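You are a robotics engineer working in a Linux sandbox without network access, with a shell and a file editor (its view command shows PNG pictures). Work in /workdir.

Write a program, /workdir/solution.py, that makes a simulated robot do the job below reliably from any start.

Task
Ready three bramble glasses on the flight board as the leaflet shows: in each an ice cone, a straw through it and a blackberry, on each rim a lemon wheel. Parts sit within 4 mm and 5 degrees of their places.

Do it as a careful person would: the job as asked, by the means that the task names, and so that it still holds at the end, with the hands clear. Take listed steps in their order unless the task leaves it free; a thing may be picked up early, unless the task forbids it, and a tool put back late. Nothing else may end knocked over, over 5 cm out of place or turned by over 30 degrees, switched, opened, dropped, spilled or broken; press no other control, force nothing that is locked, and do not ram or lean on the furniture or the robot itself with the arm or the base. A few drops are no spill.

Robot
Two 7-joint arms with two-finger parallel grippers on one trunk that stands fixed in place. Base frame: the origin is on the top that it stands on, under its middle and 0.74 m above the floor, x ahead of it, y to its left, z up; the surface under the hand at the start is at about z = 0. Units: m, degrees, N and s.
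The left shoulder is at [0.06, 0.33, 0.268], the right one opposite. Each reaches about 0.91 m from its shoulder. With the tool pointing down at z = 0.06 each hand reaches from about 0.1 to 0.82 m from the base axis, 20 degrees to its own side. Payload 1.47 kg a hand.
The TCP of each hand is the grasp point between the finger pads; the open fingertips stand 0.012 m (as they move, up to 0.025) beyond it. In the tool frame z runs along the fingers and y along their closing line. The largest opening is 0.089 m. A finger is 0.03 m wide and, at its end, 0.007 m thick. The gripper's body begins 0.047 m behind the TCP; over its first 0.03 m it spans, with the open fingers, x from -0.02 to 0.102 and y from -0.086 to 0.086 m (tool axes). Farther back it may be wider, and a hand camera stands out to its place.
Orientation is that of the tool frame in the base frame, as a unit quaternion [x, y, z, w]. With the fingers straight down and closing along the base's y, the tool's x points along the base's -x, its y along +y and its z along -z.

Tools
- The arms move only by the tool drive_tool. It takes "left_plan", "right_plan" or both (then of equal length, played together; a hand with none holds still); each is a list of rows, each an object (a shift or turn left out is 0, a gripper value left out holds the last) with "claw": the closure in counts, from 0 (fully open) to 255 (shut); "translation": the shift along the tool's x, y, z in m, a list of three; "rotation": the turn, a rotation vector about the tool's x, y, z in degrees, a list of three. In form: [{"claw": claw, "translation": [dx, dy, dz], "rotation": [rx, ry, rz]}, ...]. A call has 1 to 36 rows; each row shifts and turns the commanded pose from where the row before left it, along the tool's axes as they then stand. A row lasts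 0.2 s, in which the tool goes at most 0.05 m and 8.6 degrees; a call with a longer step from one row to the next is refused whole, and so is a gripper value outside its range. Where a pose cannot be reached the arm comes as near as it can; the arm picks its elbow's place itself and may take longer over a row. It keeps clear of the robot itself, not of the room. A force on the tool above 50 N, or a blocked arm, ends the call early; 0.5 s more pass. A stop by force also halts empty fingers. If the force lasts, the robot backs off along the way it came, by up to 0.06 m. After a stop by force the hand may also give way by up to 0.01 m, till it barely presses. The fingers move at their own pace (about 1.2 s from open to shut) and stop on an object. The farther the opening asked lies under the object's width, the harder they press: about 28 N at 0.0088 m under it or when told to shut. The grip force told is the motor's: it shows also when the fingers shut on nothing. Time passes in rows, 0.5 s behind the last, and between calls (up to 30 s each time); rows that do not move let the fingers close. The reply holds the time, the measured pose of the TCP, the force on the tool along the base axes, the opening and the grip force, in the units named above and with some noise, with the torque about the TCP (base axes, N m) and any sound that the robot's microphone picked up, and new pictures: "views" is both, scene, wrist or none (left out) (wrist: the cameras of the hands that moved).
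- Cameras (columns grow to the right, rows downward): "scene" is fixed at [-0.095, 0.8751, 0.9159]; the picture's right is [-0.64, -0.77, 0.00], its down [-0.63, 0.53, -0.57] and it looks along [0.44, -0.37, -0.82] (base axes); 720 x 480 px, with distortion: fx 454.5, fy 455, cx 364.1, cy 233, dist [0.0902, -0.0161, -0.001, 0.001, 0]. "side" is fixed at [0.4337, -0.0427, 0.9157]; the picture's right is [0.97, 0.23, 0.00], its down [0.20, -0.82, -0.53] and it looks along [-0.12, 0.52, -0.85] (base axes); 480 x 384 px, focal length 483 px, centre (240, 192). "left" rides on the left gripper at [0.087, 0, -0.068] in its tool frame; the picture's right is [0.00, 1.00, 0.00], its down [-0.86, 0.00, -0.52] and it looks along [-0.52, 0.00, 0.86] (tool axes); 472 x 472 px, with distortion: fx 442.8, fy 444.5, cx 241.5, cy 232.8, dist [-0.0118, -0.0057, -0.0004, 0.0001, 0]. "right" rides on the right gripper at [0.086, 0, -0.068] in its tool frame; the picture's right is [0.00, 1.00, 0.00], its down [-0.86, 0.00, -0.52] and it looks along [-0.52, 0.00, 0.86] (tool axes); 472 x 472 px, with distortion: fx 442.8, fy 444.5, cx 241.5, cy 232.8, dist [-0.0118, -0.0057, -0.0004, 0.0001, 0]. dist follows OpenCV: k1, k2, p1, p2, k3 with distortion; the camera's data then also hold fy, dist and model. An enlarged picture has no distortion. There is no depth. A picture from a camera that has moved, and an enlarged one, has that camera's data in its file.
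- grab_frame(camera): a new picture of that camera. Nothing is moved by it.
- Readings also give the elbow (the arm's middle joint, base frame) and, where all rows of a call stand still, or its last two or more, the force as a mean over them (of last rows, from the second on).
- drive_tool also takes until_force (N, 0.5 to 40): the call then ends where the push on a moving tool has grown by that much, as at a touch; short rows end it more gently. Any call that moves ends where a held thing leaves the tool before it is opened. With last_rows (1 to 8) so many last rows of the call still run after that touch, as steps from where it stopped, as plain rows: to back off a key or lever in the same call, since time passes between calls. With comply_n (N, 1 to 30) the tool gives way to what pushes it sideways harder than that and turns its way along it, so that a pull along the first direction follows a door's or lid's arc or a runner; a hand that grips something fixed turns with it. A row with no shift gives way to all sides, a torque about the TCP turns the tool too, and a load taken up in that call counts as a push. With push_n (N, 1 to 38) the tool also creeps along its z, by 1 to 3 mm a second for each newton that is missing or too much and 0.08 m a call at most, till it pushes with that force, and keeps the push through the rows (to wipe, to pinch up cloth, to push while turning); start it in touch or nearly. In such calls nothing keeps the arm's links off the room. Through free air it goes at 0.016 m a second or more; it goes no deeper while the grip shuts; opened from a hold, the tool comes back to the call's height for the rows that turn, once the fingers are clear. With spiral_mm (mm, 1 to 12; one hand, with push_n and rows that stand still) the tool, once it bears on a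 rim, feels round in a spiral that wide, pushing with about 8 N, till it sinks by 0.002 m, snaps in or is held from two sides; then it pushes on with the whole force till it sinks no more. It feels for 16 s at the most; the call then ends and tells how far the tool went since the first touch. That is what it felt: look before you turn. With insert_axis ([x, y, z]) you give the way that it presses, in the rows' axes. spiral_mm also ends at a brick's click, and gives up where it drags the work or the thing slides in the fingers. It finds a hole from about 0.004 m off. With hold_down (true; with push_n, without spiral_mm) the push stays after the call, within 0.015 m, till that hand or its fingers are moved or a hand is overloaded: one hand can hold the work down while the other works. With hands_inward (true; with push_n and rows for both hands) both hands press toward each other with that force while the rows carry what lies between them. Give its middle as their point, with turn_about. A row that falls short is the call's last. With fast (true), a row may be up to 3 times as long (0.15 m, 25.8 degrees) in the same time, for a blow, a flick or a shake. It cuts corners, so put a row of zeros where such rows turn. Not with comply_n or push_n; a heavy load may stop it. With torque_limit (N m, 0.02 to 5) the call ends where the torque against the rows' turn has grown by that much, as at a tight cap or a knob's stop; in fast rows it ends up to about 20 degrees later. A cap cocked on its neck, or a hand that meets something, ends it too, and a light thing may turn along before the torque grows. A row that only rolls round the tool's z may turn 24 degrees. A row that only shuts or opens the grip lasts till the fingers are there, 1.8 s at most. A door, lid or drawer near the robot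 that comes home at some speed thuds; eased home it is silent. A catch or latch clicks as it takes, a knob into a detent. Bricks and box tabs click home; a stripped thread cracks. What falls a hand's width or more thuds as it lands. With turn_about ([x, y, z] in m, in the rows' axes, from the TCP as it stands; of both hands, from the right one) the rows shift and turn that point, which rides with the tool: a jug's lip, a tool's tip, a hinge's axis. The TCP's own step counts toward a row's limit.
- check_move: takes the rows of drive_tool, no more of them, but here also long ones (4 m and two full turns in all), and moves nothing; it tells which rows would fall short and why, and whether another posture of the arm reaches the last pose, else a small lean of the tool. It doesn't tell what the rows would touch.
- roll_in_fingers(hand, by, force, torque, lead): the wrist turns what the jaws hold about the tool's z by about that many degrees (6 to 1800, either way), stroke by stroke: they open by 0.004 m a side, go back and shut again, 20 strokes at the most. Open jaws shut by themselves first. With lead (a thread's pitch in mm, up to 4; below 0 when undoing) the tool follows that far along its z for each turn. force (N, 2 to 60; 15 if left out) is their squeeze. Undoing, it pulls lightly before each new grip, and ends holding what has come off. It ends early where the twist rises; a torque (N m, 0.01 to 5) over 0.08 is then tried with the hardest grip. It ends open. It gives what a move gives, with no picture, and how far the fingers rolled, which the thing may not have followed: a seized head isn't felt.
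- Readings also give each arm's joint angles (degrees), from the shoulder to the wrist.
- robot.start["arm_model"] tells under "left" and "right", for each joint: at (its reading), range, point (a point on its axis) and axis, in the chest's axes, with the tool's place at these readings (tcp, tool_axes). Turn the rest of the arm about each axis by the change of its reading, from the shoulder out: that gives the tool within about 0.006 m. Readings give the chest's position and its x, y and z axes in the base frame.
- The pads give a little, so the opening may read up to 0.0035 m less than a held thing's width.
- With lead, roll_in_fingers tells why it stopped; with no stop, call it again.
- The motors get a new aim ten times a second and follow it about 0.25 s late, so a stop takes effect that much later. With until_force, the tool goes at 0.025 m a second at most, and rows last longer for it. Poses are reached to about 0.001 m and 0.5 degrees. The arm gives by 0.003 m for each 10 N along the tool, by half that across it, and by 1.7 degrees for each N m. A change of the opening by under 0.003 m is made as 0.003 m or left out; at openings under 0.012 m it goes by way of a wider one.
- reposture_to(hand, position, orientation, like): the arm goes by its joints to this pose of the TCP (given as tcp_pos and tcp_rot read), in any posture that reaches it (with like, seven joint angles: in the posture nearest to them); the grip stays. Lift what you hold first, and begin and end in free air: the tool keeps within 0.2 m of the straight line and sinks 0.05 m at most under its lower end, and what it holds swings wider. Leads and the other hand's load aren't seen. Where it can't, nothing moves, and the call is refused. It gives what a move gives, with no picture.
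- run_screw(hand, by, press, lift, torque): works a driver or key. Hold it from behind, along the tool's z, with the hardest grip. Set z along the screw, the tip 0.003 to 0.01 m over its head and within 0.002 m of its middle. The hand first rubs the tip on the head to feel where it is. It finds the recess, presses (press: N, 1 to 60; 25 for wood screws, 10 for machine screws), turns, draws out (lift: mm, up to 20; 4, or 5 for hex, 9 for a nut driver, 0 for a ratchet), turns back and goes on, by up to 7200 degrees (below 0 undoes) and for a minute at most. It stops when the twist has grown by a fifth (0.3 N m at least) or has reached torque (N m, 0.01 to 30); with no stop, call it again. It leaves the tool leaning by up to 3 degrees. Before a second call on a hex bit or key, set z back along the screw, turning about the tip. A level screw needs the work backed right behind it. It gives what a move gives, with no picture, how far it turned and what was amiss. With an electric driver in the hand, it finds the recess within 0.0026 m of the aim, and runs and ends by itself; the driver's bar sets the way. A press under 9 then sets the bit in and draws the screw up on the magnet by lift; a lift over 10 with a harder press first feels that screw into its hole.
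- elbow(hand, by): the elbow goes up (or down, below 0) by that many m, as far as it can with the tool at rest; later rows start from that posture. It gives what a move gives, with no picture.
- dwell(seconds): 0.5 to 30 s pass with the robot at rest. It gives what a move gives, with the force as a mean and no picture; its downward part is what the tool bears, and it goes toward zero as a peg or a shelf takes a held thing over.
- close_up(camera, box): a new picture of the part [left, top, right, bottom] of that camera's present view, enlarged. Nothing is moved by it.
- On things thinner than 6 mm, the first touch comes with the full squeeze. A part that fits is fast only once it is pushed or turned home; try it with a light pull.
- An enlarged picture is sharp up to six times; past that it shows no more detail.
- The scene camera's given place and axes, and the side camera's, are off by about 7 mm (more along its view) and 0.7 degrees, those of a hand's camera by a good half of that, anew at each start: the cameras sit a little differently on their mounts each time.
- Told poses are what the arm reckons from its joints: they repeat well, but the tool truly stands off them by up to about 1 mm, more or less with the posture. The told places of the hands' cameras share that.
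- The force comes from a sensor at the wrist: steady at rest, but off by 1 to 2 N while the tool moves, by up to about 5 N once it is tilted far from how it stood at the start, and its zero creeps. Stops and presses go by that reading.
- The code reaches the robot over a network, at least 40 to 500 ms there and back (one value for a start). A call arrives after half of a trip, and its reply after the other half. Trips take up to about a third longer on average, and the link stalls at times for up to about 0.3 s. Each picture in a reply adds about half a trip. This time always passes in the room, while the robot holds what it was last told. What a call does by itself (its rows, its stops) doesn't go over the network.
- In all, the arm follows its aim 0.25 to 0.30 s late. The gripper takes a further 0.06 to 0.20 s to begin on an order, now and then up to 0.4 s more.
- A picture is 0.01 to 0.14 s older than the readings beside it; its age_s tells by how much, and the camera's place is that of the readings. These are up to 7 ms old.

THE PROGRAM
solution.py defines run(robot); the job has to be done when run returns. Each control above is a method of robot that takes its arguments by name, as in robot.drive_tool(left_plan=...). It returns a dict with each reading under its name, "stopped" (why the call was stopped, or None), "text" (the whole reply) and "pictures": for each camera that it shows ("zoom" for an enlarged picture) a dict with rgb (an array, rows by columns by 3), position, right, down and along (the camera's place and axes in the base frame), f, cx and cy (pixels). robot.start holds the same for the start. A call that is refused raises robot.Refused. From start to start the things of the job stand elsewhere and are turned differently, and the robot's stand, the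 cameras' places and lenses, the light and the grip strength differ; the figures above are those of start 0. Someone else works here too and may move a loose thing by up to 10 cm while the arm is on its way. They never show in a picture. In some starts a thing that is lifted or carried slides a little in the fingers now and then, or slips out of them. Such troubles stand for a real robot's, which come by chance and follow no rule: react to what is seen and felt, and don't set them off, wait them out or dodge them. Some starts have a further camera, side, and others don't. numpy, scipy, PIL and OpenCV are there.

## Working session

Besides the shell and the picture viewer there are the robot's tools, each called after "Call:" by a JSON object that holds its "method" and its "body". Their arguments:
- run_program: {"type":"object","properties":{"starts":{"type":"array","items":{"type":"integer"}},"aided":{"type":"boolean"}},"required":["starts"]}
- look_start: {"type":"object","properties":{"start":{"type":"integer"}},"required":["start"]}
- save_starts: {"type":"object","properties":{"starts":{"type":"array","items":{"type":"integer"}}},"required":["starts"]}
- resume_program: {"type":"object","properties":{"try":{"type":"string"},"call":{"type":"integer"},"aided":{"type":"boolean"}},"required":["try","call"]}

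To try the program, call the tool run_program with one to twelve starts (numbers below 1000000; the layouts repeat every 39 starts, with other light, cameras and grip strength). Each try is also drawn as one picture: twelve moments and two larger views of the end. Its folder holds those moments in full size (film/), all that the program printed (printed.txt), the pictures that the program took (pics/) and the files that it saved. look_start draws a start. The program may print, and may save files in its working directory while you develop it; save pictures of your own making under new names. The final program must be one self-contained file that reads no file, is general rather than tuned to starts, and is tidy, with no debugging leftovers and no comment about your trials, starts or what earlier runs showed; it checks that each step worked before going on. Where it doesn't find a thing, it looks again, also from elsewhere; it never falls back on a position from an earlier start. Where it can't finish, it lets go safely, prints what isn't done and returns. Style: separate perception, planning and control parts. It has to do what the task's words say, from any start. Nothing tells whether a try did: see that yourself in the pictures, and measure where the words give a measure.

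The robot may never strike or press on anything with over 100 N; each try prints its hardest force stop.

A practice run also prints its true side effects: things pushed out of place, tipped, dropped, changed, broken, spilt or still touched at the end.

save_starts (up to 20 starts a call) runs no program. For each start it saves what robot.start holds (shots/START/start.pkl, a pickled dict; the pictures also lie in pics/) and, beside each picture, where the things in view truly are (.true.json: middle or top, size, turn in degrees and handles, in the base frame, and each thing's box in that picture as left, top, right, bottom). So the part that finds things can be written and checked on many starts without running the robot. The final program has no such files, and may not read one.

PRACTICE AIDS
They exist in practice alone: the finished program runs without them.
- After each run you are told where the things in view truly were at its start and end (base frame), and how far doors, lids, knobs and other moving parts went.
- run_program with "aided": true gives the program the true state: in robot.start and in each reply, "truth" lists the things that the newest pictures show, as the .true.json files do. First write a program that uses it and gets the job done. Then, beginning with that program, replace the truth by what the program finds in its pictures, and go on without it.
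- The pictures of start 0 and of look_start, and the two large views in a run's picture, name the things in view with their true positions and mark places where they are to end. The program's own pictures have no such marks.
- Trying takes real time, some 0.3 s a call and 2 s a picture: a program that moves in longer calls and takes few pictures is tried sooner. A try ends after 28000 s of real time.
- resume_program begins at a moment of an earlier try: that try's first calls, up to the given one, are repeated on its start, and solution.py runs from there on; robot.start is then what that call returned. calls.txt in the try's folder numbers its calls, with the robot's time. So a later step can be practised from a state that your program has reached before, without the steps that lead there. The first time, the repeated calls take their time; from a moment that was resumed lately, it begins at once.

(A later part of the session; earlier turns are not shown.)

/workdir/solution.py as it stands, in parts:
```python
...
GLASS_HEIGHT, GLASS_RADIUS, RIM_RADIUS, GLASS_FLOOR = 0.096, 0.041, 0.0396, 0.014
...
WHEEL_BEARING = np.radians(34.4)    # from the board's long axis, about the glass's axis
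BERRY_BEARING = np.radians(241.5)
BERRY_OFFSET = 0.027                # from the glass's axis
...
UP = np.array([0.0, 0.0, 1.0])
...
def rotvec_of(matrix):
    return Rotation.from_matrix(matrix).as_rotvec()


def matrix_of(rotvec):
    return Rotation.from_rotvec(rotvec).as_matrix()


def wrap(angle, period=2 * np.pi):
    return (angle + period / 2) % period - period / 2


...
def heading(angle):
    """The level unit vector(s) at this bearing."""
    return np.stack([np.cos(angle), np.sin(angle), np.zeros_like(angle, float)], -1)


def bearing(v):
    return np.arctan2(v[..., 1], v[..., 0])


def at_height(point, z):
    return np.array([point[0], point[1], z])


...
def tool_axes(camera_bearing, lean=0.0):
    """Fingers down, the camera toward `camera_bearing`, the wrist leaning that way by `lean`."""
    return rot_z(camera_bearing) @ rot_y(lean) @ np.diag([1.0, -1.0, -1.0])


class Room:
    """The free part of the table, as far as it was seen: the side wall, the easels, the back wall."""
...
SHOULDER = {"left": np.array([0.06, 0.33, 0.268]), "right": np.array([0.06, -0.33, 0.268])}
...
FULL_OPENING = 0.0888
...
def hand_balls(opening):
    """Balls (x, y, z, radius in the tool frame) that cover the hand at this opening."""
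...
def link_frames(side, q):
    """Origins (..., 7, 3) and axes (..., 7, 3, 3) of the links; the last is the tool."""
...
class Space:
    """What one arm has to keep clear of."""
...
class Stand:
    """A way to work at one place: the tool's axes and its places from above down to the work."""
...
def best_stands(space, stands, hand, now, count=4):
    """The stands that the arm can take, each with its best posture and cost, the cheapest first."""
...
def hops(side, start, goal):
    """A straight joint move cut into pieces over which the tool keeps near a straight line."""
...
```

```bash
cd /workdir && cat parts/30_planning.py && cat dev/build.py dev/base.py dev/cam.py dev/lay.py dev/feas.py
```

```text
# ======================================================================================
# Planning: the arm's kinematics, its clearance, postures and routes
# ======================================================================================

SHOULDER = {"left": np.array([0.06, 0.33, 0.268]), "right": np.array([0.06, -0.33, 0.268])}
MIRROR = {"left": np.array([1.0, -1.0, 1.0]), "right": np.ones(3)}
JOINT_SIGN = {"left": np.array([-1.0, 1, -1, 1, -1, 1, -1]), "right": np.ones(7)}
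JOINT_LOW = np.radians([-175, -116, -175, 30, -175, -95, -175])
JOINT_HIGH = np.radians([175, 118, 175, 181, 175, 178, 175])
UPPER_ARM = np.array([0.0525, 0.0, 0.293])
FOREARM = np.array([-0.0775, 0.0, 0.3425])
WRIST_TO_TCP = np.array([-0.076, 0.0, 0.247])
CAMERA_IN_TOOL = np.array([0.087, 0.0, -0.068])
CAMERA_SLANT = np.radians(31.1)
FULL_OPENING = 0.0888
COLUMN_RADIUS, COLUMN_TOP = 0.066, 0.31

# Balls that cover the right arm's links: link, centre in the link's frame, radius.
ARM_BALLS = np.array([
    [1, 0, .066, 0, .055], [1, 0, .066, .06, .055], [1, 0, .062, .12, .055], [1, 0, 0, .16, .05],
    [2, 0, 0, .22, .052], [2, .0525, .01, .293, .056],
    [3, 0, -.072, 0, .05], [3, -.035, -.072, .045, .048], [3, -.07, -.066, .09, .048],
    [3, -.0775, 0, .1, .047], [3, -.0775, 0, .145, .045], [3, -.0775, 0, .19, .044],
    [4, 0, -.025, -.12, .037], [4, 0, -.055, -.08, .035], [4, 0, -.06, -.04, .035], [4, 0, -.06, 0, .038],
    [5, 0, 0, 0, .042], [5, -.076, 0, -.02, .044], [5, -.076, 0, .025, .042], [5, -.076, 0, .07, .042]])
ARM_LINKS = ARM_BALLS[:, 0].astype(int)
MAST_BALLS = np.array([[0.05, 0, 0.06, 0.04], [0, 0, 0.04, 0.055], [-0.12, 0, 0.78, 0.12]]
                      + [[-0.2 * z + 0.01, 0, z, 0.04] for z in np.arange(0.1, 0.72, 0.05)])


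def fingertip_reach(opening):
    """How far the fingertips stand beyond the TCP at this opening."""
    swing = (opening / 2 - 0.0095) / 0.055
    return 0.025 - 0.055 * (1 - np.sqrt(1 - swing ** 2))


def hand_balls(opening):
    """Balls (x, y, z, radius in the tool frame) that cover the hand at this opening."""
    half, tip, share = opening / 2, fingertip_reach(opening), opening / FULL_OPENING
    joint = np.array([0, half + 0.012, tip - 0.048])
    knuckle = np.array([0, 0.048 + 0.032 * share, -0.039 - 0.031 * share ** 1.3])
    finger = ([[x, half + 0.0035, tip - 0.005, 0.005] for x in (-0.011, 0, 0.011)]
              + [[x, half + 0.006, tip - d, 0.008] for x in (-0.008, 0.008) for d in (0.018, 0.032)]
              + [[*joint, 0.014], [*(joint + knuckle) / 2, 0.011], [*knuckle, 0.011]]
              + [[x, 0.042, -0.058, 0.012] for x in (-0.009, 0.017)]
              + [[0.004, 0.026, -0.072, 0.026], [0, 0.02, -0.105, 0.034], [0, 0.012, -0.14, 0.038]])
    middle = [[0.004, 0, -0.071, 0.025], [-0.043, 0, -0.092, 0.021], [-0.043, 0, -0.11, 0.021],
              [0.091, 0, -0.083, 0.02], [0.05, 0, -0.115, 0.011], [0.068, 0, -0.104, 0.011]]
    return np.vstack([finger, np.array(finger) * [1, -1, 1, 1], middle])


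def link_frames(side, q):
    """Origins (..., 7, 3) and axes (..., 7, 3, 3) of the links; the last is the tool."""
    q = np.asarray(q) * JOINT_SIGN[side]
    axes, r = [], np.eye(3)
    for k in range(7):
        r = r @ (rot_y(q[..., k]) if k % 2 else rot_z(q[..., k] + np.pi * (k == 6)))
        axes.append(r)
    shoulder = np.broadcast_to(SHOULDER[side], q.shape[:-1] + (3,))
    elbow = shoulder + axes[2] @ UPPER_ARM
    wrist = elbow + axes[3] @ FOREARM
    tcp = wrist + axes[5] @ WRIST_TO_TCP
    return np.stack([shoulder] * 3 + [elbow, wrist, wrist, tcp], -2), np.stack(axes, -3)


def postures(side, pos, rot):
    """Joint angles (n, 7) that put the tool at this pose, one set for each few degrees of wrist roll."""
    q7 = np.radians(np.arange(-168.0, 169.0, 4.0))
    r6 = rot @ rot_z(-q7 - np.pi)
    reach = pos - r6 @ WRIST_TO_TCP - SHOULDER[side]
    a, b = np.linalg.norm(UPPER_ARM), np.linalg.norm(FOREARM)
    found = []
    with np.errstate(invalid="ignore"):
        q4 = (np.arccos(((reach ** 2).sum(1) - a * a - b * b) / (2 * a * b))
              + np.arctan2(UPPER_ARM[0], UPPER_ARM[2]) - np.arctan2(FOREARM[0], FOREARM[2]))
        d4 = rot_y(-q4) @ UPPER_ARM + FOREARM
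        d6 = np.einsum("nji,nj->ni", r6, reach)
        spread = np.arccos(d4[:, 2] / np.hypot(d6[:, 0], d6[:, 2]))
        for q6 in -np.arctan2(d6[:, 0], d6[:, 2]) + np.array([spread, -spread]):
            d5 = np.einsum("nij,nj->ni", rot_y(q6), d6)
            q5 = np.arctan2(0, d4[:, 0]) - bearing(d5)
            r3 = r6 @ rot_y(-q6) @ rot_z(-q5) @ rot_y(-q4)
            for s in (1, -1):
                q1 = np.arctan2(s * r3[:, 1, 2], s * r3[:, 0, 2])
                q2 = s * np.arccos(np.clip(r3[:, 2, 2], -1, 1))
                q3 = np.arctan2(s * r3[:, 2, 1], -s * r3[:, 2, 0])
                found.append(np.stack([q1, q2, q3, q4, wrap(q5), wrap(q6), q7], 1))
    q = np.concatenate(found) * JOINT_SIGN[side]
    return q[joint_margin(q) > 0]


def joint_margin(q):
    return np.minimum(q - JOINT_LOW, JOINT_HIGH - q).min(-1)


def follow(side, q, pos, rot, steps):
    """Postures (steps, n, 7) that the arm's own control takes along straight lines to the poses."""
    origins, axes = link_frames(side, q)
    start, turn = origins[:, 6], rotvec_of(rot @ axes[:, 6].swapaxes(1, 2))
    first, path = axes[:, 6], []
    for share in np.arange(1, steps + 1) / steps:
        for _ in range(2):
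            origins, axes = link_frames(side, q)
            joint_axes = np.stack([axes[:, k, :, 2 - k % 2] for k in range(7)], 1) * JOINT_SIGN[side][:, None]
            jacobian = np.concatenate([np.cross(joint_axes, origins[:, 6:] - origins), joint_axes], 2)
            error = np.hstack([start + share * (pos - start) - origins[:, 6],
                               rotvec_of(matrix_of(share * turn) @ first @ axes[:, 6].swapaxes(1, 2))])
            normal = jacobian.swapaxes(1, 2) @ jacobian + 1e-6 * np.eye(6)
            q = q + (jacobian @ np.linalg.solve(normal, error[..., None]))[..., 0]
        path.append(q)


def arm_balls(side, q, hand):
    """Centres (n, k, 3) and radii (k) of the balls of the arm and of `hand` in postures q (n, 7)."""
    origins, axes = link_frames(side, q)
    links = origins[:, ARM_LINKS] + np.einsum("nkij,kj->nki", axes[:, ARM_LINKS], ARM_BALLS[:, 1:4] * MIRROR[side])
    tool = origins[:, 6:] + hand[:, :3] @ axes[:, 6].swapaxes(1, 2)
    return np.concatenate([links, tool], 1), np.r_[ARM_BALLS[:, 4], hand[:, 3]]


def ball_gaps(centres, radii, others, other_radii):
    """The least gap (n) between two sets of balls."""
    square = ((centres ** 2).sum(-1)[..., None] + (others ** 2).sum(-1)[..., None, :]
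              - 2 * centres @ others.swapaxes(-1, -2))
    return (np.sqrt(np.maximum(square, 0)) - radii[:, None] - other_radii).min((-1, -2))


def post_gaps(centres, radii, posts):
    """The least gap (n) between balls and upright cylinders (x, y, radius, top) that stand on the table."""
    out = np.hypot(centres[..., 0, None] - posts[:, 0], centres[..., 1, None] - posts[:, 1]) - posts[:, 2]
    over = centres[..., 2, None] - posts[:, 3]
    gap = np.hypot(np.maximum(out, 0), np.maximum(over, 0)) + np.minimum(np.maximum(out, over), 0)
    return (gap.min(-1) - radii).min(-1)


@dataclass
class Space:
    """What one arm has to keep clear of."""
    side: str
    room: "Room"
    posts: np.ndarray       # the job's things, as upright cylinders
    other_arm: np.ndarray   # balls

    def room_gap(self, centres, radii):
        gap = self.room.gap(centres, radii)
        return np.minimum(gap, post_gaps(centres, radii, self.posts)) if len(self.posts) else gap

    def hand_gap(self, pos, rot, hand):
        """Clearance (n) of the hand alone at tool poses (n, 3), (n, 3, 3)."""
        centres = pos[:, None] + hand[:, :3] @ rot.swapaxes(1, 2)
        return np.minimum(self.room_gap(centres, hand[:, 3]), self.column_gap(centres, hand[:, 3]))

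    def column_gap(self, centres, radii):
        return post_gaps(centres, radii, np.array([[*s[:2], COLUMN_RADIUS, COLUMN_TOP] for s in SHOULDER.values()]))

    def gap(self, q, hand, links_only=False):
        """Clearance (n) of the whole arm in postures (n, 7); `links_only` leaves out hand against room."""
        centres, radii = arm_balls(self.side, q, hand)
        link = np.r_[ARM_LINKS, np.full(len(hand), 6)]
        fixed = np.vstack([MAST_BALLS, self.other_arm])

        def pick(mask):
            return centres[:, mask], radii[mask]

        links, outer = pick(link < 6), pick(link >= 3)
        gaps = [self.room_gap(*links) - 0.012, self.column_gap(*outer) + 0.004,
                ball_gaps(*pick(link >= 2), fixed[:, :3], fixed[:, 3]) - 0.01,
                ball_gaps(*pick(link >= 4), *pick(link <= 2)) + 0.002,
                ball_gaps(*pick(link == 6), *pick(link == 3)),
                joint_margin(q) * 0.15 - 0.006]
        if not links_only:
            gaps.append(self.room_gap(*pick(link == 6)))
        return np.min(gaps, 0)


@dataclass
class Stand:
    """A way to work at one place: the tool's axes and its places from above down to the work."""
    rot: np.ndarray
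    path: list
    cost: float = 0.0
    posture: np.ndarray = None  # at the path's first place
    note: object = None


def tightness(gap):
    """The cost of a clearance."""
    return np.where(gap > 0, 4 * np.exp(-np.maximum(gap, 0) / 0.008), np.inf)


def awkwardness(side, q, now):
    """The cost of postures: far from the present one, or far from elbow up."""
    elbow = link_frames(side, q)[0][:, 3]
    return (0.12 * np.abs(q - now).max(1) + 0.04 * np.abs(q - now).sum(1) + 0.1 * q[:, 2] ** 2
            + 0.05 * q[:, 4] ** 2 + 3 * np.maximum(0.45 - elbow[:, 2], 0) + 0.4 * np.maximum(q[:, 6] ** 2 - 6, 0))


def best_stands(space, stands, hand, now, count=4):
    """The stands that the arm can take, each with its best posture and cost, the cheapest first."""
    side, seeds, owner = space.side, [], []
    for k, stand in enumerate(stands):
        places = np.concatenate([np.linspace(a, b, 5) for a, b in zip(stand.path, stand.path[1:] or stand.path)])
        stand.cost += float(tightness(space.hand_gap(places, np.array([stand.rot]), hand).min()))
        q = postures(side, stand.path[-1], stand.rot) if np.isfinite(stand.cost) else []
        if len(q):
            seeds.append(q)
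            owner += [k] * len(q)
    if not seeds:
        return []
    q, owner = np.concatenate(seeds), np.array(owner)
    base = np.array([s.cost for s in stands])
    order = np.argsort(base[owner] + awkwardness(side, q, now))
    kept, costs = [], []
    for chunk in np.array_split(order, len(order) // 400 + 1):
        gap = space.gap(q[chunk], hand, links_only=True)
        kept += list(chunk[gap > 0])
        costs += list((base[owner[chunk]] + awkwardness(side, q[chunk], now) + tightness(gap))[gap > 0])
        if np.sum(np.array(costs) < base[owner[chunk[-1]]] + awkwardness(side, q[chunk[-1:]], now)[0] + 0.3) > 120:
            break
    if not kept:
        return []
    kept = np.array(kept)[np.argsort(costs)[:160]]
    q, owner = q[kept], owner[kept]
    gap = space.gap(q, hand, links_only=True)
    rot = np.array([stands[k].rot for k in owner])
    for i in range(len(stands[0].path) - 2, -1, -1):
        place = np.array([stands[k].path[i] for k in owner])
        path = follow(side, q, place, rot, 6)
        for through in path[1::2]:
            gap = np.minimum(gap, space.gap(through, hand, links_only=True))
        jump = np.abs(np.diff(np.concatenate([q[None], path]), axis=0)).max((0, 2))
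        q = path[-1]
        gap[(jump > 0.35) | (np.linalg.norm(link_frames(side, q)[0][:, 6] - place, axis=1) > 0.001)] = -1
    cost = base[owner] + awkwardness(side, q, now) + tightness(gap)
    chosen = {}
    for i in np.argsort(cost):
        if np.isfinite(cost[i]) and owner[i] not in chosen and len(chosen) < count:
            stand = stands[owner[i]]
            chosen[owner[i]] = Stand(stand.rot, stand.path, float(cost[i]), q[i], stand.note)
    return list(chosen.values())


def plan_route(space, start, goal, hand):
    """Postures to pass through from start to goal (the last one), straight in the joints; None if none is found."""
    ends = np.array([start, goal])
    end_gaps = space.gap(ends, hand)

    def clear(a, b, margin):
        q = np.linspace(a, b, int(np.abs(b - a).max() / 0.04) + 2)
        to_ends = np.abs(q[:, None] - ends).max(2)
        need = np.minimum(margin, (end_gaps - 0.003 + 0.02 * to_ends).min(1))
        coarse = slice(None, None, 5)
        return (space.gap(q[coarse], hand) > need[coarse]).all() and (space.gap(q, hand) > need).all()

    def shortened(route, margin):
        out, i = [], 0
        while i < len(route) - 1:
            i = next(j for j in range(len(route) - 1, i, -1) if j == i + 1 or clear(route[i], route[j], margin))
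            out.append(route[i])
        return out

    rng = np.random.default_rng(0)
    origins, axes = link_frames(space.side, ends)
    raised = [follow(space.side, ends, origins[:, 6] + rise * UP, axes[:, 6], 6)[-1] for rise in (0.06, 0.14)]
    for margin in (0.025, 0.012):
        for via in [[]] + [[r[0]] for r in raised] + [[r[1]] for r in raised] + [list(r) for r in raised]:
            route = [start] + via + [goal]
            if all(clear(a, b, margin) for a, b in zip(route, route[1:])):
                return route[1:]
        trees = [[(start, None)], [(goal, None)]]
        for attempt in range(300):
            spread = 0.25 + attempt / 250
            samples = start + rng.uniform(-0.1, 1.1, (24, 1)) * (goal - start) + rng.normal(0, spread, (24, 7))
            samples = samples[(space.gap(samples, hand) > margin + 0.005)
                              & (link_frames(space.side, samples)[1][:, 6, 2, 2] < -0.6)]
            if not len(samples):
                continue
            joined = []
            for tree in trees:
                near = np.argsort([np.linalg.norm(node - samples[0]) for node, _ in tree])[:2]
                parent = next((i for i in near if clear(tree[i][0], samples[0], margin)), None)
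                if parent is not None:
                    tree.append((samples[0], parent))
                    joined.append(tree)
            if len(joined) == 2:
                halves = []
                for tree in trees:
                    half, i = [], len(tree) - 1
                    while i is not None:
                        half.append(tree[i][0])
                        i = tree[i][1]
                    halves.append(half)
                return shortened(halves[0][::-1] + halves[1][1:], margin)
    return None


def hops(side, start, goal):
    """A straight joint move cut into pieces over which the tool keeps near a straight line."""
    for count in range(1, 9):
        q = np.linspace(start, goal, 8 * count + 1)
        tcp = link_frames(side, q)[0][:, 6]
        pieces = [tcp[8 * k:8 * k + 9] for k in range(count)]
        if all(np.linalg.norm(p - np.linspace(p[0], p[-1], 9), axis=1).max() < 0.09
               and p[:, 2].min() > min(p[0, 2], p[-1, 2]) - 0.025 for p in pieces):
            break
    return list(q[8::8])


import glob,sys
src=''.join(open(f).read() for f in sorted(glob.glob('/workdir/parts/*.py')))
open('/workdir/dev/sol.py','w').write(src)
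extra=''.join('\n'+open(f).read() for f in sys.argv[1:])
open('/workdir/solution.py','w').write(src.rstrip('\n')+'\n'+extra)
import numpy as np, cv2, pickle, os
from scipy.spatial.transform import Rotation as Rot

def down(yaw_deg=0.0, tilt=0.0):
    """tool pointing down; yaw 0 = camera on the robot side"""
    return Rot.from_euler('z', yaw_deg, degrees=True).as_matrix() @ np.diag([-1.,1,-1]) @ Rot.from_euler('y', tilt, degrees=True).as_matrix()

class Arm:
    def __init__(s, robot, side):
        s.r=robot; s.side=side; s.last=robot.start
        s.p=np.array(robot.start[side+'_tcp_pos']); s.R=Rot.from_quat(robot.start[side+'_tcp_rot']).as_matrix()
    def rows(s,p,R,step=0.04,ang=7,claw=None):
        rv=Rot.from_matrix(s.R.T@R).as_rotvec(degrees=True); d=np.array(p)-s.p
        n=int(max(1,np.ceil(np.linalg.norm(d)/step),np.ceil(np.linalg.norm(rv)/ang)))
        out=[];Rc=s.R
        for i in range(n):
            row={'translation':(Rc.T@d/n).tolist(),'rotation':(rv/n).tolist()}
            if claw is not None: row['claw']=claw
            out.append(row); Rc=Rc@Rot.from_rotvec(rv/n,degrees=True).as_matrix()
        return out
    def go(s,p,R=None,step=0.04,ang=7,claw=None,**k):
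        R=s.R if R is None else R
        rows=s.rows(p,R,step,ang,claw)
        for i in range(0,len(rows),36):
            r=s.r.drive_tool(**{s.side+'_plan':rows[i:i+36]},**k)
            if r['stopped']: break
        s.last=r
        mp=np.array(r[s.side+'_tcp_pos']); mR=Rot.from_quat(r[s.side+'_tcp_rot']).as_matrix()
        print('go',s.side,np.round(p,4),'err',np.round((mp-p)*1000,1),np.round(Rot.from_matrix(mR@R.T).as_rotvec(degrees=True),2),'t',r['clock'],'F',r[s.side+'_wrist_force'],'open',r[s.side+'_opening'],r[s.side+'_finger_force'],'q',r[s.side+'_joint angles'],r['stopped'])
        s.p=np.array(p,float); s.R=R
        if r['stopped']: s.p,s.R=mp,mR
        return r
import numpy as np,cv2,json
def load(path):
    j=json.load(open(path[:-4]+'.json')); j['rgb']=cv2.imread(path)[:,:,::-1].copy()
    for k in ('position','right','down','along'): j[k]=np.array(j[k])
    return j
def proj(p,X):
    d=np.asarray(X,float)-p['position']; z=d@p['along']
    x=d@p['right']/z; y=d@p['down']/z
    if 'dist' in p:
        k1,k2,p1,p2,k3=p['dist']; r2=x*x+y*y; s=1+k1*r2+k2*r2*r2+k3*r2**3
        x,y=x*s+2*p1*x*y+p2*(r2+2*x*x),y*s+p1*(r2+2*y*y)+2*p2*x*y
    return np.stack([p['cx']+p['f']*x,p['cy']+p.get('fy',p['f'])*y],-1)
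def plane(p,o,ex,ey,half,res):
    n=int(2*half/res); a=(np.arange(n)-(n-1)/2)*res
    X=np.array(o)+a[None,:,None]*np.array(ex)-a[:,None,None]*np.array(ey)
    u=proj(p,X).astype(np.float32)
    return cv2.remap(p['rgb'],u[...,0],u[...,1],cv2.INTER_CUBIC)
def grid(im,half,res,step):
    im=im.copy(); n=im.shape[0]
    for k in range(-int(half/step),int(half/step)+1):
        v=int(round((n-1)/2+k*step/res)); c=(0,255,0) if k%5 else (255,0,0)
        im[v%n,::3]=c; im[::3,v%n]=c
    return im
import pickle,json,glob,numpy as np,cv2
def truth(s):
    th={}
    for f in glob.glob(f'shots/{s%39}/pics/*.true.json'):
        for t in json.load(open(f))['things']:
            th[(t['name'],tuple(t['centre']))]=t
    out={}
    for (n,c),t in th.items(): out.setdefault(n,[]).append(t)
    return out
if __name__=='__main__':
    ims=[]
    for s in range(39):
        T=truth(s); im=np.full((150,300,3),255,np.uint8); S=200
        P=lambda x,y:(int((1.03-y)*S),int((0.65-x)*S))
        for y in (.33,-.33): cv2.circle(im,P(.06,y),13,(0,0,0),-1)
        b=T['flight board'][0]; a=np.radians(b['yaw']); c=np.array(b['centre'][:2]); e=np.array([np.cos(a),np.sin(a)]); n=np.array([-e[1],e[0]])
        cv2.fillPoly(im,[np.array([P(*(c+i*.165*e+j*.055*n)) for i,j in ((1,1),(1,-1),(-1,-1),(-1,1))])],(40,80,140))
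        for k,col,r in (('serving glass',(255,150,0),8),('ice cone',(150,150,150),6),('purple straw',(200,0,200),2),('lemon wheel',(0,200,255),4),('garnish blackberry',(0,0,0),2)):
            for t in T.get(k,[]): cv2.circle(im,P(*t['centre'][:2]),r,col,-1)
        cv2.putText(im,str(s),(250,20),0,.6,(0,0,255),2); cv2.rectangle(im,(0,0),(299,149),(0,0,0))
        ims.append(im)
        R=[c+i*.11*e for i in (-1,0,1)]
        dl=lambda p:np.hypot(p[0]-.06,p[1]-.33); dr=lambda p:np.hypot(p[0]-.06,p[1]+.33)
        f=lambda L,d:'%.2f-%.2f'%(min(map(d,L)),max(map(d,L)))
        g=lambda k:[t['centre'] for t in T[k]]
        if s in (0,4,6,7,17,18,19,20,21,23,26,30,34,35,36,38): print(s,'board L',f(R,dl),'R',f(R,dr),'glass L',f(g('serving glass'),dl),'cone L',f(g('ice cone'),dl),'straw L',f(g('purple straw'),dl),'R',f(g('purple straw'),dr),[k for k in T if len(T[k])!=3 and k!='flight board'])
    ims+= [ims[0]*0]*3
    cv2.imwrite('dev/v.png',np.vstack([np.hstack(ims[i:i+6]) for i in range(0,42,6)]))
import sys,time; sys.path.insert(0,'dev')
from sol import *; from lay import truth; import pickle
np.set_printoptions(precision=2,suppress=True,linewidth=170)
def room_of(T):
    r=Room(); cy=np.mean([t['centre'][1] for t in T['ice cone']]); r.wall_y=cy+.715
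    fx=max(max(t['centre'][0] for t in T['lemon wheel']),max(t['centre'][0] for t in T['garnish blackberry']))+.055
    r.back_x=fx+.19; r.free_x[:]=r.back_x; r.free_x[(r.YS>cy+.04)&(r.YS<cy+.48)]=fx; r.free_x[r.YS<cy-.2]=fx
    r.clutter_y=min(t['centre'][1] for t in T['purple straw'])-.06
    return r
now=np.radians([0,-23,0,128,0,75,0.])
def best(side,room,posts,tip,opening,bearings,leans,rise):
    sp=Space(side,room,np.array(posts).reshape(-1,4),np.zeros((0,4))); out=[]
    for l in leans:
        st=[]
        for b in bearings:
            R=tool_axes(b,np.radians(l)); low=tip-R[:,2]*(fingertip_reach(opening)-0.008)
            st.append(Stand(R,[low+UP*.03+UP*(rise-.03),low],note=b))
            if l: st.append(Stand(R,[low-R[:,2]*rise,low],note=b,cost=.2))
        r=best_stands(sp,st,hand_balls(opening),now)
        out.append(r[0].cost if r else np.inf)
    return np.array(out)
if __name__=='__main__':
  B=np.radians(np.arange(0,360,15.))
  for s in map(int,sys.argv[1:]):
    T=truth(s); room=room_of(T); t0=time.time()
    b=T['flight board'][0]; seats=[np.array(b['centre'])+i*.11*heading(np.radians(b['yaw'])) for i in (-1,0,1)]
    dl=lambda p: level_distance(p,SHOULDER['left'])
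    g=min((t['centre'] for t in T['serving glass']),key=dl); c=min((t['centre'] for t in T['ice cone']),key=dl); se=min(seats,key=dl)
    L=(0,15,30,45)
    print(s,'glass %.2f'%dl(g),best('left',room,[],at_height(g,.088),.0888,B,L,.1),'seat %.2f'%dl(se),best('left',room,[],at_height(se,.102),.0888,B,L,.1),'cone %.2f'%dl(c),best('left',room,[],at_height(c,.09),.05,B,L,.12))
    print('     wheel',[min(best('left',room,[],at_height(se+.04*heading(a),.12),.02,[a,a+np.pi],(0,),.1)).round(1).item() for a in np.radians(b['yaw'])+WHEEL_BEARING+np.array([0,np.pi])],
      'berry',[best('left',room,[],at_height(se+.027*heading(a),.115),.03,[a,a+np.pi],(0,20),.1).round(1) for a in np.radians(b['yaw'])+BERRY_BEARING+np.array([0,np.pi])],round(time.time()-t0,1))
```

View /workdir/start0/pics/000_scene.png

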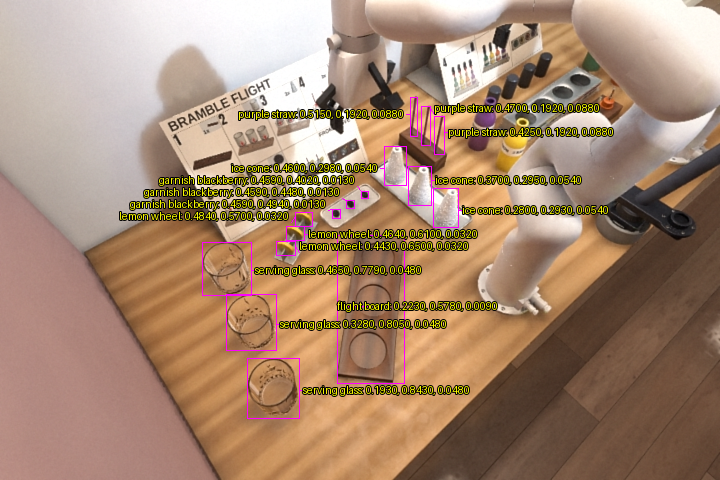

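```bash
cd /workdir && for d in runs/*; do echo $d; ls $d/pics | grep png | tr '\n' ' '; echo; done; cat shots/0/pics/000_scene.true.json | head -c 1500; ls shots/0 shots/0/pics
```

```text
runs/003_start0
000_left.png 000_right.png 000_scene.png 000_side.png 001_left.png 002_left.png 003_zoom.png 004_zoom.png 005_zoom.png 006_zoom.png 
runs/004_start0
000_left.png 000_right.png 000_scene.png 000_side.png 001_left.png 002_zoom.png 003_zoom.png 004_left.png 005_zoom.png 006_zoom.png 007_left.png 009_zoom.png 010_zoom.png 011_left.png 012_zoom.png 013_zoom.png 014_left.png 015_zoom.png 016_left.png 018_zoom.png 019_left.png 020_zoom.png 021_left.png 022_zoom.png 
runs/005_start0
000_left.png 000_right.png 000_scene.png 000_side.png 001_left.png 002_zoom.png 003_zoom.png 004_left.png 005_zoom.png 006_zoom.png 007_left.png 009_zoom.png 012_left.png 014_zoom.png 016_left.png 017_zoom.png 018_left.png 020_zoom.png 021_left.png 022_left.png 023_zoom.png 026_left.png 027_zoom.png 028_zoom.png 
runs/006_start35
000_left.png 000_right.png 000_scene.png 000_side.png 002_right.png 003_right.png 006_right.png 007_zoom.png 010_left.png 011_right.png 012_zoom.png 014_right.png 015_zoom.png 
runs/007_start0
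000_left.png 000_right.png 000_scene.png 000_side.png 
runs/008_start0
000_left.png 000_right.png 000_scene.png 000_side.png 
runs/009_start0
000_left.png 000_right.png 000_scene.png 000_side.png 007_zoom.png 009_zoom.png 014_zoom.png 016_zoom.png 021_zoom.png 023_zoom.png 028_zoom.png 030_zoom.png 035_zoom.png 037_zoom.png 042_zoom.png 044_zoom.png 049_zoom.png 051_zoom.png 
{"time_s": 0.0, "things": [{"name": "flight board", "centre": [0.223, 0.578, 0.009], "size": [0.33, 0.11, 0.018], "yaw": 133.0, "tilt": 0, "foot_top_z": [0.0, 0.018], "box": [337, 235, 404, 383]}, {"name": "serving glass", "centre": [0.193, 0.843, 0.048], "size": [0.082, 0.082, 0.096], "yaw": 82.0, "tilt": 0, "foot_top_z": [0.0, 0.096], "box": [247, 358, 299, 418]}, {"name": "ice cone", "centre": [0.28, 0.293, 0.054], "size": [0.058, 0.058, 0.1], "yaw": -88.0, "tilt": 0, "foot_top_z": [0.004, 0.104], "box": [433, 188, 458, 227]}, {"name": "purple straw", "centre": [0.425, 0.192, 0.088], "size": [0.006, 0.006, 0.16], "yaw": -90.0, "tilt": 0, "foot_top_z": [0.008, 0.168], "box": [434, 116, 444, 154]}, {"name": "garnish blackberry", "centre": [0.459, 0.494, 0.013], "size": [0.022, 0.019, 0.018], "yaw": -10.0, "tilt": 0, "foot_top_z": [0.004, 0.022], "box": [332, 209, 340, 218]}, {"name": "lemon wheel", "centre": [0.443, 0.65, 0.032], "size": [0.042, 0.007, 0.041], "yaw": 27.0, "tilt": 0, "foot_top_z": [0.012, 0.053], "box": [276, 241, 295, 255]}, {"name": "serving glass", "centre": [0.465, 0.779, 0.048], "size": [0.082, 0.082, 0.096], "yaw": 56.0, "tilt": 0, "foot_top_z": [0.0, 0.096], "box": [202, 242, 251, 295]}, {"name": "ice cone", "centre": [0.37, 0.295, 0.054], "size": [0.058, 0.058, 0.1], "yaw": -18.0, "tilt": 0, "foot_top_z": [0.004, 0.104], "box": [408, 166, 431, 205]}, {"name": "purple straw",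 "centre": [0.47, 0.192, 0.088], "size": [0.006, 0.006, 0.16], "yaw": -90.0, shots/0:
pics
start.pkl

shots/0/pics:
000_left.json
000_left.png
000_left.true.json
000_right.json
000_right.png
000_right.true.json
000_scene.json
000_scene.png
000_scene.true.json
000_side.json
000_side.png
000_side.true.json
```

```bash
cd /workdir && python -c "
import cv2,numpy as np
ims=[cv2.imread('runs/003_start0/pics/%s.png'%n) for n in ['002_left','003_zoom','004_zoom','005_zoom','006_zoom','001_left']]
ims=[cv2.resize(i,(472,472)) for i in ims]
cv2.imwrite('dev/v.png',np.vstack([np.hstack(ims[:3]),np.hstack(ims[3:])]))
"
```

```text
(no output)
```

View /workdir/dev/v.png

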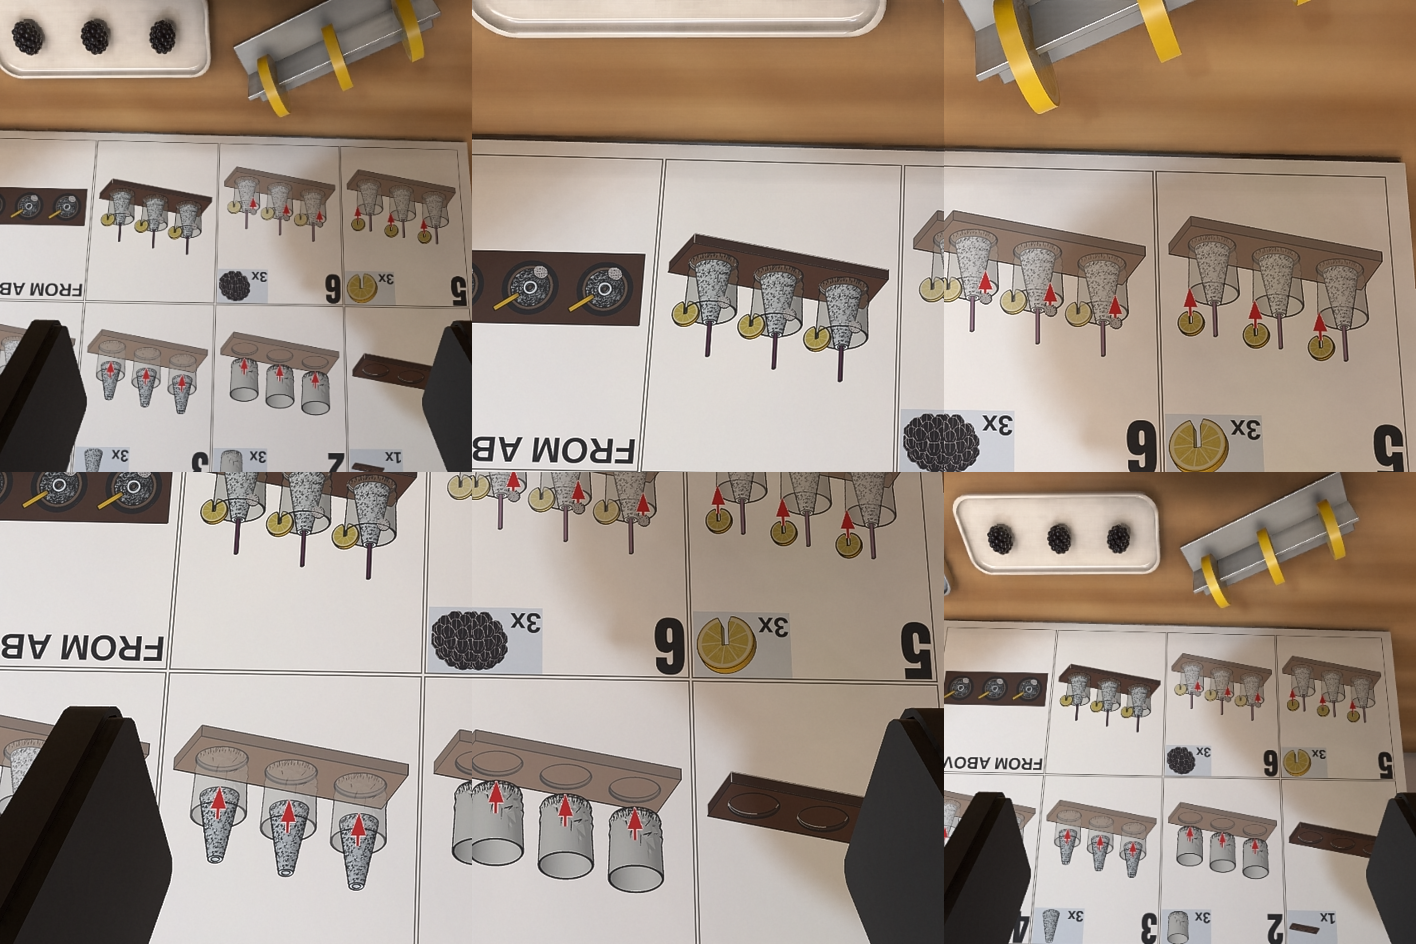

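```bash
cd /workdir && cat > parts/40_control.py <<'EOF'
# ======================================================================================
# Control: one arm with its gripper and camera
# ======================================================================================

class Setback(Exception):
    """A step did not go as planned."""


class Rig:
    """The robot and its newest readings."""

    def __init__(self, robot):
        self.robot, self.reply = robot, robot.start

    def call(self, control, **arguments):
        try:
            reply = getattr(self.robot, control)(**arguments)
        except self.robot.Refused as refusal:
            raise Setback(f"{control} was refused: {refusal}") from None
        self.reply = {**self.reply, **reply}
        return reply


class Hand:
    MAX_ROWS, ROW_TIME = 36, 0.2

    def __init__(self, rig, side):
        self.rig, self.side = rig, side

    def reading(self, name):
        return np.array(self.rig.reply[f"{self.side}_{name}"], float)

    @property
    def pos(self):
        return self.reading("tcp_pos")

    @property
    def rot(self):
        return Rotation.from_quat(self.reading("tcp_rot")).as_matrix()

    @property
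    def posture(self):
        return np.radians(self.reading("joint angles"))

    @property
    def opening(self):
        return float(self.reading("opening"))

    @property
    def force(self):
        return self.reading("wrist_force")

    def drive(self, rows, **options):
        """Plays the rows; returns why they were stopped, or None."""
        for first in range(0, len(rows), self.MAX_ROWS):
            plan = {f"{self.side}_plan": rows[first:first + self.MAX_ROWS]}
            stopped = self.rig.call("drive_tool", **plan, **options)["stopped"]
            if stopped:
                return stopped
        return None

    def rows_through(self, poses, speed):
        """Rows along straight lines through the poses, easing in and out of each."""
        rows, pos, rot = [], self.pos, self.rot
        for goal, goal_rot in poses:
            shift, turn = goal - pos, rotvec_of(rot.T @ goal_rot)
            count = int(np.ceil(max(np.linalg.norm(shift) / (speed * self.ROW_TIME), np.linalg.norm(turn) / 0.13, 1)))
            shares = np.r_[0.5, np.ones(count - 1), 0.5] if count > 1 else np.ones(1)
            for share in shares / shares.sum():
                rows.append({"translation": (share * shift @ rot).tolist(),
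                             "rotation": np.degrees(share * turn).tolist()})
                rot = rot @ matrix_of(share * turn)
            pos = goal
        return rows

    def move_through(self, poses, speed=0.15):
        stopped = self.drive(self.rows_through(poses, speed))
        if stopped:
            raise Setback(f"the {self.side} hand was stopped: {stopped}")

    def move(self, pos, rot=None, speed=0.15):
        self.move_through([(pos, self.rot if rot is None else rot)], speed)

    def settle_at(self, pos, rot, speed=0.1):
        """Moves, and trims what is left of the error."""
        for _ in range(3):
            self.move(pos, rot, speed)
            if np.linalg.norm(self.pos - pos) < 0.0003 and np.linalg.norm(rotvec_of(self.rot.T @ rot)) < 0.002:
                return
        if np.linalg.norm(self.pos - pos) > 0.002:
            raise Setback(f"the {self.side} hand does not reach its aim")

    def feel_toward(self, pos, force, speed=0.02):
        """Moves till the push on the tool has grown by `force`; tells whether it has."""
        return bool(self.drive(self.rows_through([(pos, self.rot)], speed), until_force=force))

    def set_opening(self, opening):
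        claw = int(round(255 * (1 - np.clip(opening / FULL_OPENING, 0, 1))))
        self.drive([{"claw": claw}])

    def reposture(self, posture):
        origins, axes = link_frames(self.side, posture)
        reply = self.rig.call("reposture_to", hand=self.side, position=origins[6].tolist(),
                              orientation=Rotation.from_matrix(axes[6]).as_quat().tolist(),
                              like=np.degrees(posture).tolist())
        if reply["stopped"]:
            raise Setback(f"the {self.side} arm was stopped: {reply['stopped']}")


EOF
cat > dev/exp1.py <<'EOF'
np.set_printoptions(precision=4,suppress=True,linewidth=170)
LOG=open('log.txt','w')
def say(*a):
    print(*a,file=LOG,flush=True)
def st(h,tag=''):
    r=h.rig.reply
    say(tag,'t',r['clock'],'pos',h.pos,'F',h.force,'open',h.opening,h.reading('finger_force'),'stopped',r.get('stopped'),'q',np.degrees(h.posture).round(0))
def truth(rig,cams=('scene','side','left')):
    out={}
    for c in cams:
        try: r=rig.call('grab_frame',camera=c)
        except Setback: continue
        for t in r.get('truth',[]): out[(t['name'],tuple(t['centre']))]=t
    T={}
    for (n,c),t in out.items(): T.setdefault(n,[]).append(t)
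    return T
def near(T,name,p):
    t=min(T[name],key=lambda t:np.linalg.norm(np.array(t['centre'])-p)); return t
def run(robot):
    rig=Rig(robot); h=Hand(rig,'left')
    say({k:(type(v)) for k,v in robot.start.items()})
    T=truth(rig); say({k:len(v) for k,v in T.items()})
    b=T['flight board'][0]; yaw=np.radians(b['yaw'])
    seats=[at_height(np.array(b['centre'])+i*.11*heading(yaw),0) for i in (-1,0,1)]
    def out(p): return bearing(p-SHOULDER['left'])
    def above(p,rot,z):
        h.move_through([(at_height(h.pos,max(z,h.pos[2])),h.rot),(at_height(p,z),rot)],0.2)
    # a posture with the camera outward
    p=np.array([.35,.6,.3]); R=tool_axes(out(p))
    sp=Space('left',Room(),np.zeros((0,4)),np.zeros((0,4))); sp.room.wall_y=1.0; sp.room.clutter_y=.1
    s=best_stands(sp,[Stand(R,[p+UP*.02,p])],hand_balls(.0888),h.posture)[0]
    for q in hops('left',h.posture,s.posture): h.reposture(q)
    st(h,'start')
    for k in range(3):
        g=np.array(sorted(T['serving glass'],key=lambda t:t['centre'][0])[k]['centre'])
        R=tool_axes(out(g)); above(g,R,.2); h.settle_at(at_height(g,.12),R); st(h,'over glass')
        t=near(truth(rig,('left',)),'serving glass',g); say(t); g=np.array(t['centre'])
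        h.settle_at(at_height(g,.12),R)
        say(h.feel_toward(at_height(g,.08),4)); st(h,'down')
        h.set_opening(.07); st(h,'closed'); say(rig.reply['text'])
        h.move(at_height(g,.23)); st(h,'lifted')
        say(near(truth(rig,('left',)),'serving glass',h.pos))
        R=tool_axes(yaw+wrap(out(seats[k])-yaw,np.pi)*0+np.round((out(seats[k])-yaw)/np.pi)*np.pi)
        above(seats[k],R,.23); h.settle_at(at_height(seats[k],.11),R); st(h,'over seat')
        say(near(truth(rig,('left',)),'serving glass',h.pos))
        say(h.feel_toward(at_height(seats[k],.085),3,0.01)); st(h,'seated'); say(rig.reply['text'])
        h.set_opening(.0888); st(h,'opened')
        h.move(at_height(seats[k],.22)); say(near(truth(rig,('left',)),'serving glass',h.pos))
    for k in range(3):
        c=np.array(sorted(T['ice cone'],key=lambda t:t['centre'][0])[k]['centre'])
        R=tool_axes(out(c)); h.set_opening(.05); above(c,R,.25); h.settle_at(at_height(c,.15),R); st(h,'over cone')
        t=near(truth(rig,('left',)),'ice cone',c); say(t); c=np.array(t['centre'])
        h.settle_at(at_height(c,.14),R); say(h.feel_toward(at_height(c,.104+[0,.005,.01][k]),4)); st(h,'down')
        h.set_opening([.0,.018,.021][k]); st(h,'closed')
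        h.move(at_height(c,.26)); st(h,'lifted'); say(near(truth(rig,('left',)),'ice cone',h.pos))
        R=tool_axes(out(seats[k])); above(seats[k],R,.26); h.settle_at(at_height(seats[k],.24),R); say(near(truth(rig,('left',)),'ice cone',h.pos))
        h.settle_at(at_height(seats[k],.15),R); st(h,'in glass')
        say(h.feel_toward(at_height(seats[k],.115),2,0.01)); st(h,'seated')
        h.set_opening(.036); st(h,'opened')
        h.move(at_height(seats[k],.22)); say(near(truth(rig,('left',)),'ice cone',h.pos))
    for k in range(3):
        c=np.array(sorted(T['purple straw'],key=lambda t:t['centre'][0])[k]['centre'])
        R=tool_axes(0); h.set_opening(.03); above(c,R,.25); h.settle_at(at_height(c,.21),R); st(h,'over straw')
        t=near(truth(rig,('left',)),'purple straw',c); say(t); c=np.array(t['centre'])
        h.settle_at(at_height(c,.2),R); say(h.feel_toward(at_height(c,.163),4)); st(h,'down')
        h.set_opening([.0,.003,.0045][k]); st(h,'closed')
        h.move(at_height(c,.37)); st(h,'lifted'); say(near(truth(rig,('left',)),'purple straw',h.pos))
        cc=np.array(near(truth(rig,('scene',)),'ice cone',seats[k]+UP*.08)['centre'])
        R=tool_axes(out(seats[k])); above(cc,R,.37); h.settle_at(at_height(cc,.295),R); say(near(truth(rig,('left',)),'purple straw',h.pos))
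        say(h.feel_toward(at_height(cc,.17),2,0.02)); st(h,'seated')
        h.set_opening(.02); st(h,'opened')
        h.move(at_height(seats[k],.26)); say(near(truth(rig,('left',)),'purple straw',h.pos))
    for k in range(3):
        t=sorted(T['lemon wheel'],key=lambda t:t['centre'][0])[k]; c=np.array(t['centre'])
        R=tool_axes(np.radians(t['yaw']),np.radians(-15)); h.set_opening(.025)
        def tcp(tip): return tip-R[:,2]*.025
        above(tcp(c),R,.26); h.settle_at(tcp(at_height(c,.09)),R); st(h,'over wheel')
        t=near(truth(rig,('left',)),'lemon wheel',c); say(t); c=np.array(t['centre'])
        h.settle_at(tcp(at_height(c,.06)),R); say(h.feel_toward(tcp(at_height(c,.042)),4)); st(h,'down')
        h.set_opening([.0,.004,.0055][k]); st(h,'closed')
        h.move(at_height(h.pos,.27)); st(h,'lifted'); say(near(truth(rig,('left',)),'lemon wheel',h.pos))
        a=yaw+np.pi+WHEEL_BEARING; w=seats[k]+RIM_RADIUS*heading(a)
        R=tool_axes(a+np.pi*np.round((out(w)-a)/np.pi),np.radians(-15))
        above(tcp(w),R,.27); h.settle_at(tcp(at_height(w,.145)),R); say(near(truth(rig,('left',)),'lemon wheel',h.pos),w,np.degrees(a))
        say(h.feel_toward(tcp(at_height(w,.114)),2,0.01)); st(h,'seated')
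        h.set_opening(.02); st(h,'opened')
        h.move(at_height(h.pos,.26)); say(near(truth(rig,('left',)),'lemon wheel',h.pos))
    for k in range(3):
        t=sorted(T['garnish blackberry'],key=lambda t:t['centre'][1])[k]; c=np.array(t['centre'])
        R=tool_axes(np.radians(t['yaw'])+np.pi/2); h.set_opening(.032)
        def tcp(tip): return tip-R[:,2]*.025
        above(tcp(c),R,.26); h.settle_at(tcp(at_height(c,.06)),R); st(h,'over berry')
        t=near(truth(rig,('left',)),'garnish blackberry',c); say(t); c=np.array(t['centre'])
        h.settle_at(tcp(at_height(c,.03)),R); say(h.feel_toward(tcp(at_height(c,.009)),3,.01)); st(h,'down')
        h.set_opening([.0,.017,.020][k]); st(h,'closed')
        h.move(at_height(h.pos,.27)); st(h,'lifted'); say(near(truth(rig,('left',)),'garnish blackberry',h.pos))
        a=yaw+np.pi+BERRY_BEARING; w=seats[k]+BERRY_OFFSET*heading(a)
        R=tool_axes(a+np.pi*np.round((out(w)-a)/np.pi))
        above(tcp(w),R,.27); h.settle_at(tcp(at_height(w,.145)),R); say(near(truth(rig,('left',)),'garnish blackberry',h.pos),w,np.degrees(a))
        say(h.feel_toward(tcp(at_height(w,.112)),2,0.01)); st(h,'seated')
        h.set_opening(.03); st(h,'opened')
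        h.move(at_height(h.pos,.26)); say(near(truth(rig,('left',)),'garnish blackberry',h.pos))
EOF
python dev/build.py dev/exp1.py && python -c "import ast;ast.parse(open('solution.py').read())"
```

```text
(no output)
```

Call:
{"method": "run_program", "body": {"starts": [0], "aided": true}}

```text
start 0: the program crashed; ended at 170 s after 129 calls; force stops 0; side effects: none; picture: runs/010_start0/film.png
truly, at the start (base frame, m): flight board middle [0.223, 0.578, 0.009], turned 133.0 degrees; serving glass middle [0.193, 0.843, 0.048], turned 82.0 degrees; ice cone middle [0.28, 0.293, 0.054], turned -88.0 degrees; purple straw middle [0.425, 0.192, 0.088], turned -90.0 degrees; garnish blackberry middle [0.459, 0.494, 0.013], turned -10.0 degrees; lemon wheel middle [0.443, 0.65, 0.032], turned 27.0 degrees; serving glass middle [0.465, 0.779, 0.048], turned 56.0 degrees; ice cone middle [0.37, 0.295, 0.054], turned -18.0 degrees; purple straw middle [0.47, 0.192, 0.088], turned -90.0 degrees; garnish blackberry middle [0.459, 0.448, 0.013], turned -1.0 degrees; lemon wheel middle [0.464, 0.61, 0.032], turned 27.0 degrees; serving glass middle [0.328, 0.805, 0.048], turned -157.0 degrees; ice cone middle [0.46, 0.298, 0.054], turned 52.0 degrees; purple straw middle [0.515, 0.192, 0.088], turned -90.0 degrees; garnish blackberry middle [0.459, 0.402, 0.013], turned 8.0 degrees; lemon wheel middle [0.484, 0.57, 0.032], turned 27.0 degrees
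truly, at the end (base frame, m): flight board middle [0.223, 0.578, 0.009], turned 133.0 degrees; serving glass middle [0.297, 0.497, 0.059], turned -40.0 degrees; ice cone middle [0.299, 0.498, 0.076], turned -43.0 degrees; purple straw middle [0.425, 0.192, 0.088], turned -90.0 degrees; garnish blackberry middle [0.459, 0.494, 0.013], turned -10.0 degrees; lemon wheel middle [0.443, 0.65, 0.032], turned 27.0 degrees; serving glass middle [0.147, 0.658, 0.059], turned 144.0 degrees; ice cone middle [0.224, 0.578, 0.076], turned 44.0 degrees; purple straw middle [0.47, 0.192, 0.088], turned -90.0 degrees; garnish blackberry middle [0.459, 0.448, 0.013], turned -1.0 degrees; lemon wheel middle [0.464, 0.61, 0.032], turned 27.0 degrees; serving glass middle [0.223, 0.579, 0.059], turned -84.0 degrees; ice cone middle [0.462, 0.3, 0.054], turned 52.0 degrees; purple straw middle [0.515, 0.192, 0.088], turned -90.0 degrees; garnish blackberry middle [0.459, 0.402, 0.013], turned 8.0 degrees; lemon wheel middle [0.484, 0.57, 0.032], turned 27.0 degrees
Traceback (most recent call last):
  File "solution.py", line 588, in run
    h.move(at_height(c,.26)); st(h,'lifted'); say(near(truth(rig,('left',)),'ice cone',h.pos))
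    ~~~~~~^^^^^^^^^^^^^^^^^^
  File "solution.py", line 507, in move
    self.move_through([(pos, self.rot if rot is None else rot)], speed)
    ~~~~~~~~~~~~~~~~~^^^^^^^^^^^^^^^^^^^^^^^^^^^^^^^^^^^^^^^^^^^^^^^^^^
  File "solution.py", line 504, in move_through
    raise Setback(f"the {self.side} hand was stopped: {stopped}")
<run_path>.Setback: the left hand was stopped: stopped in row 5 (left hand): the held thing left the tool; the commanded pose is now the measured one
```

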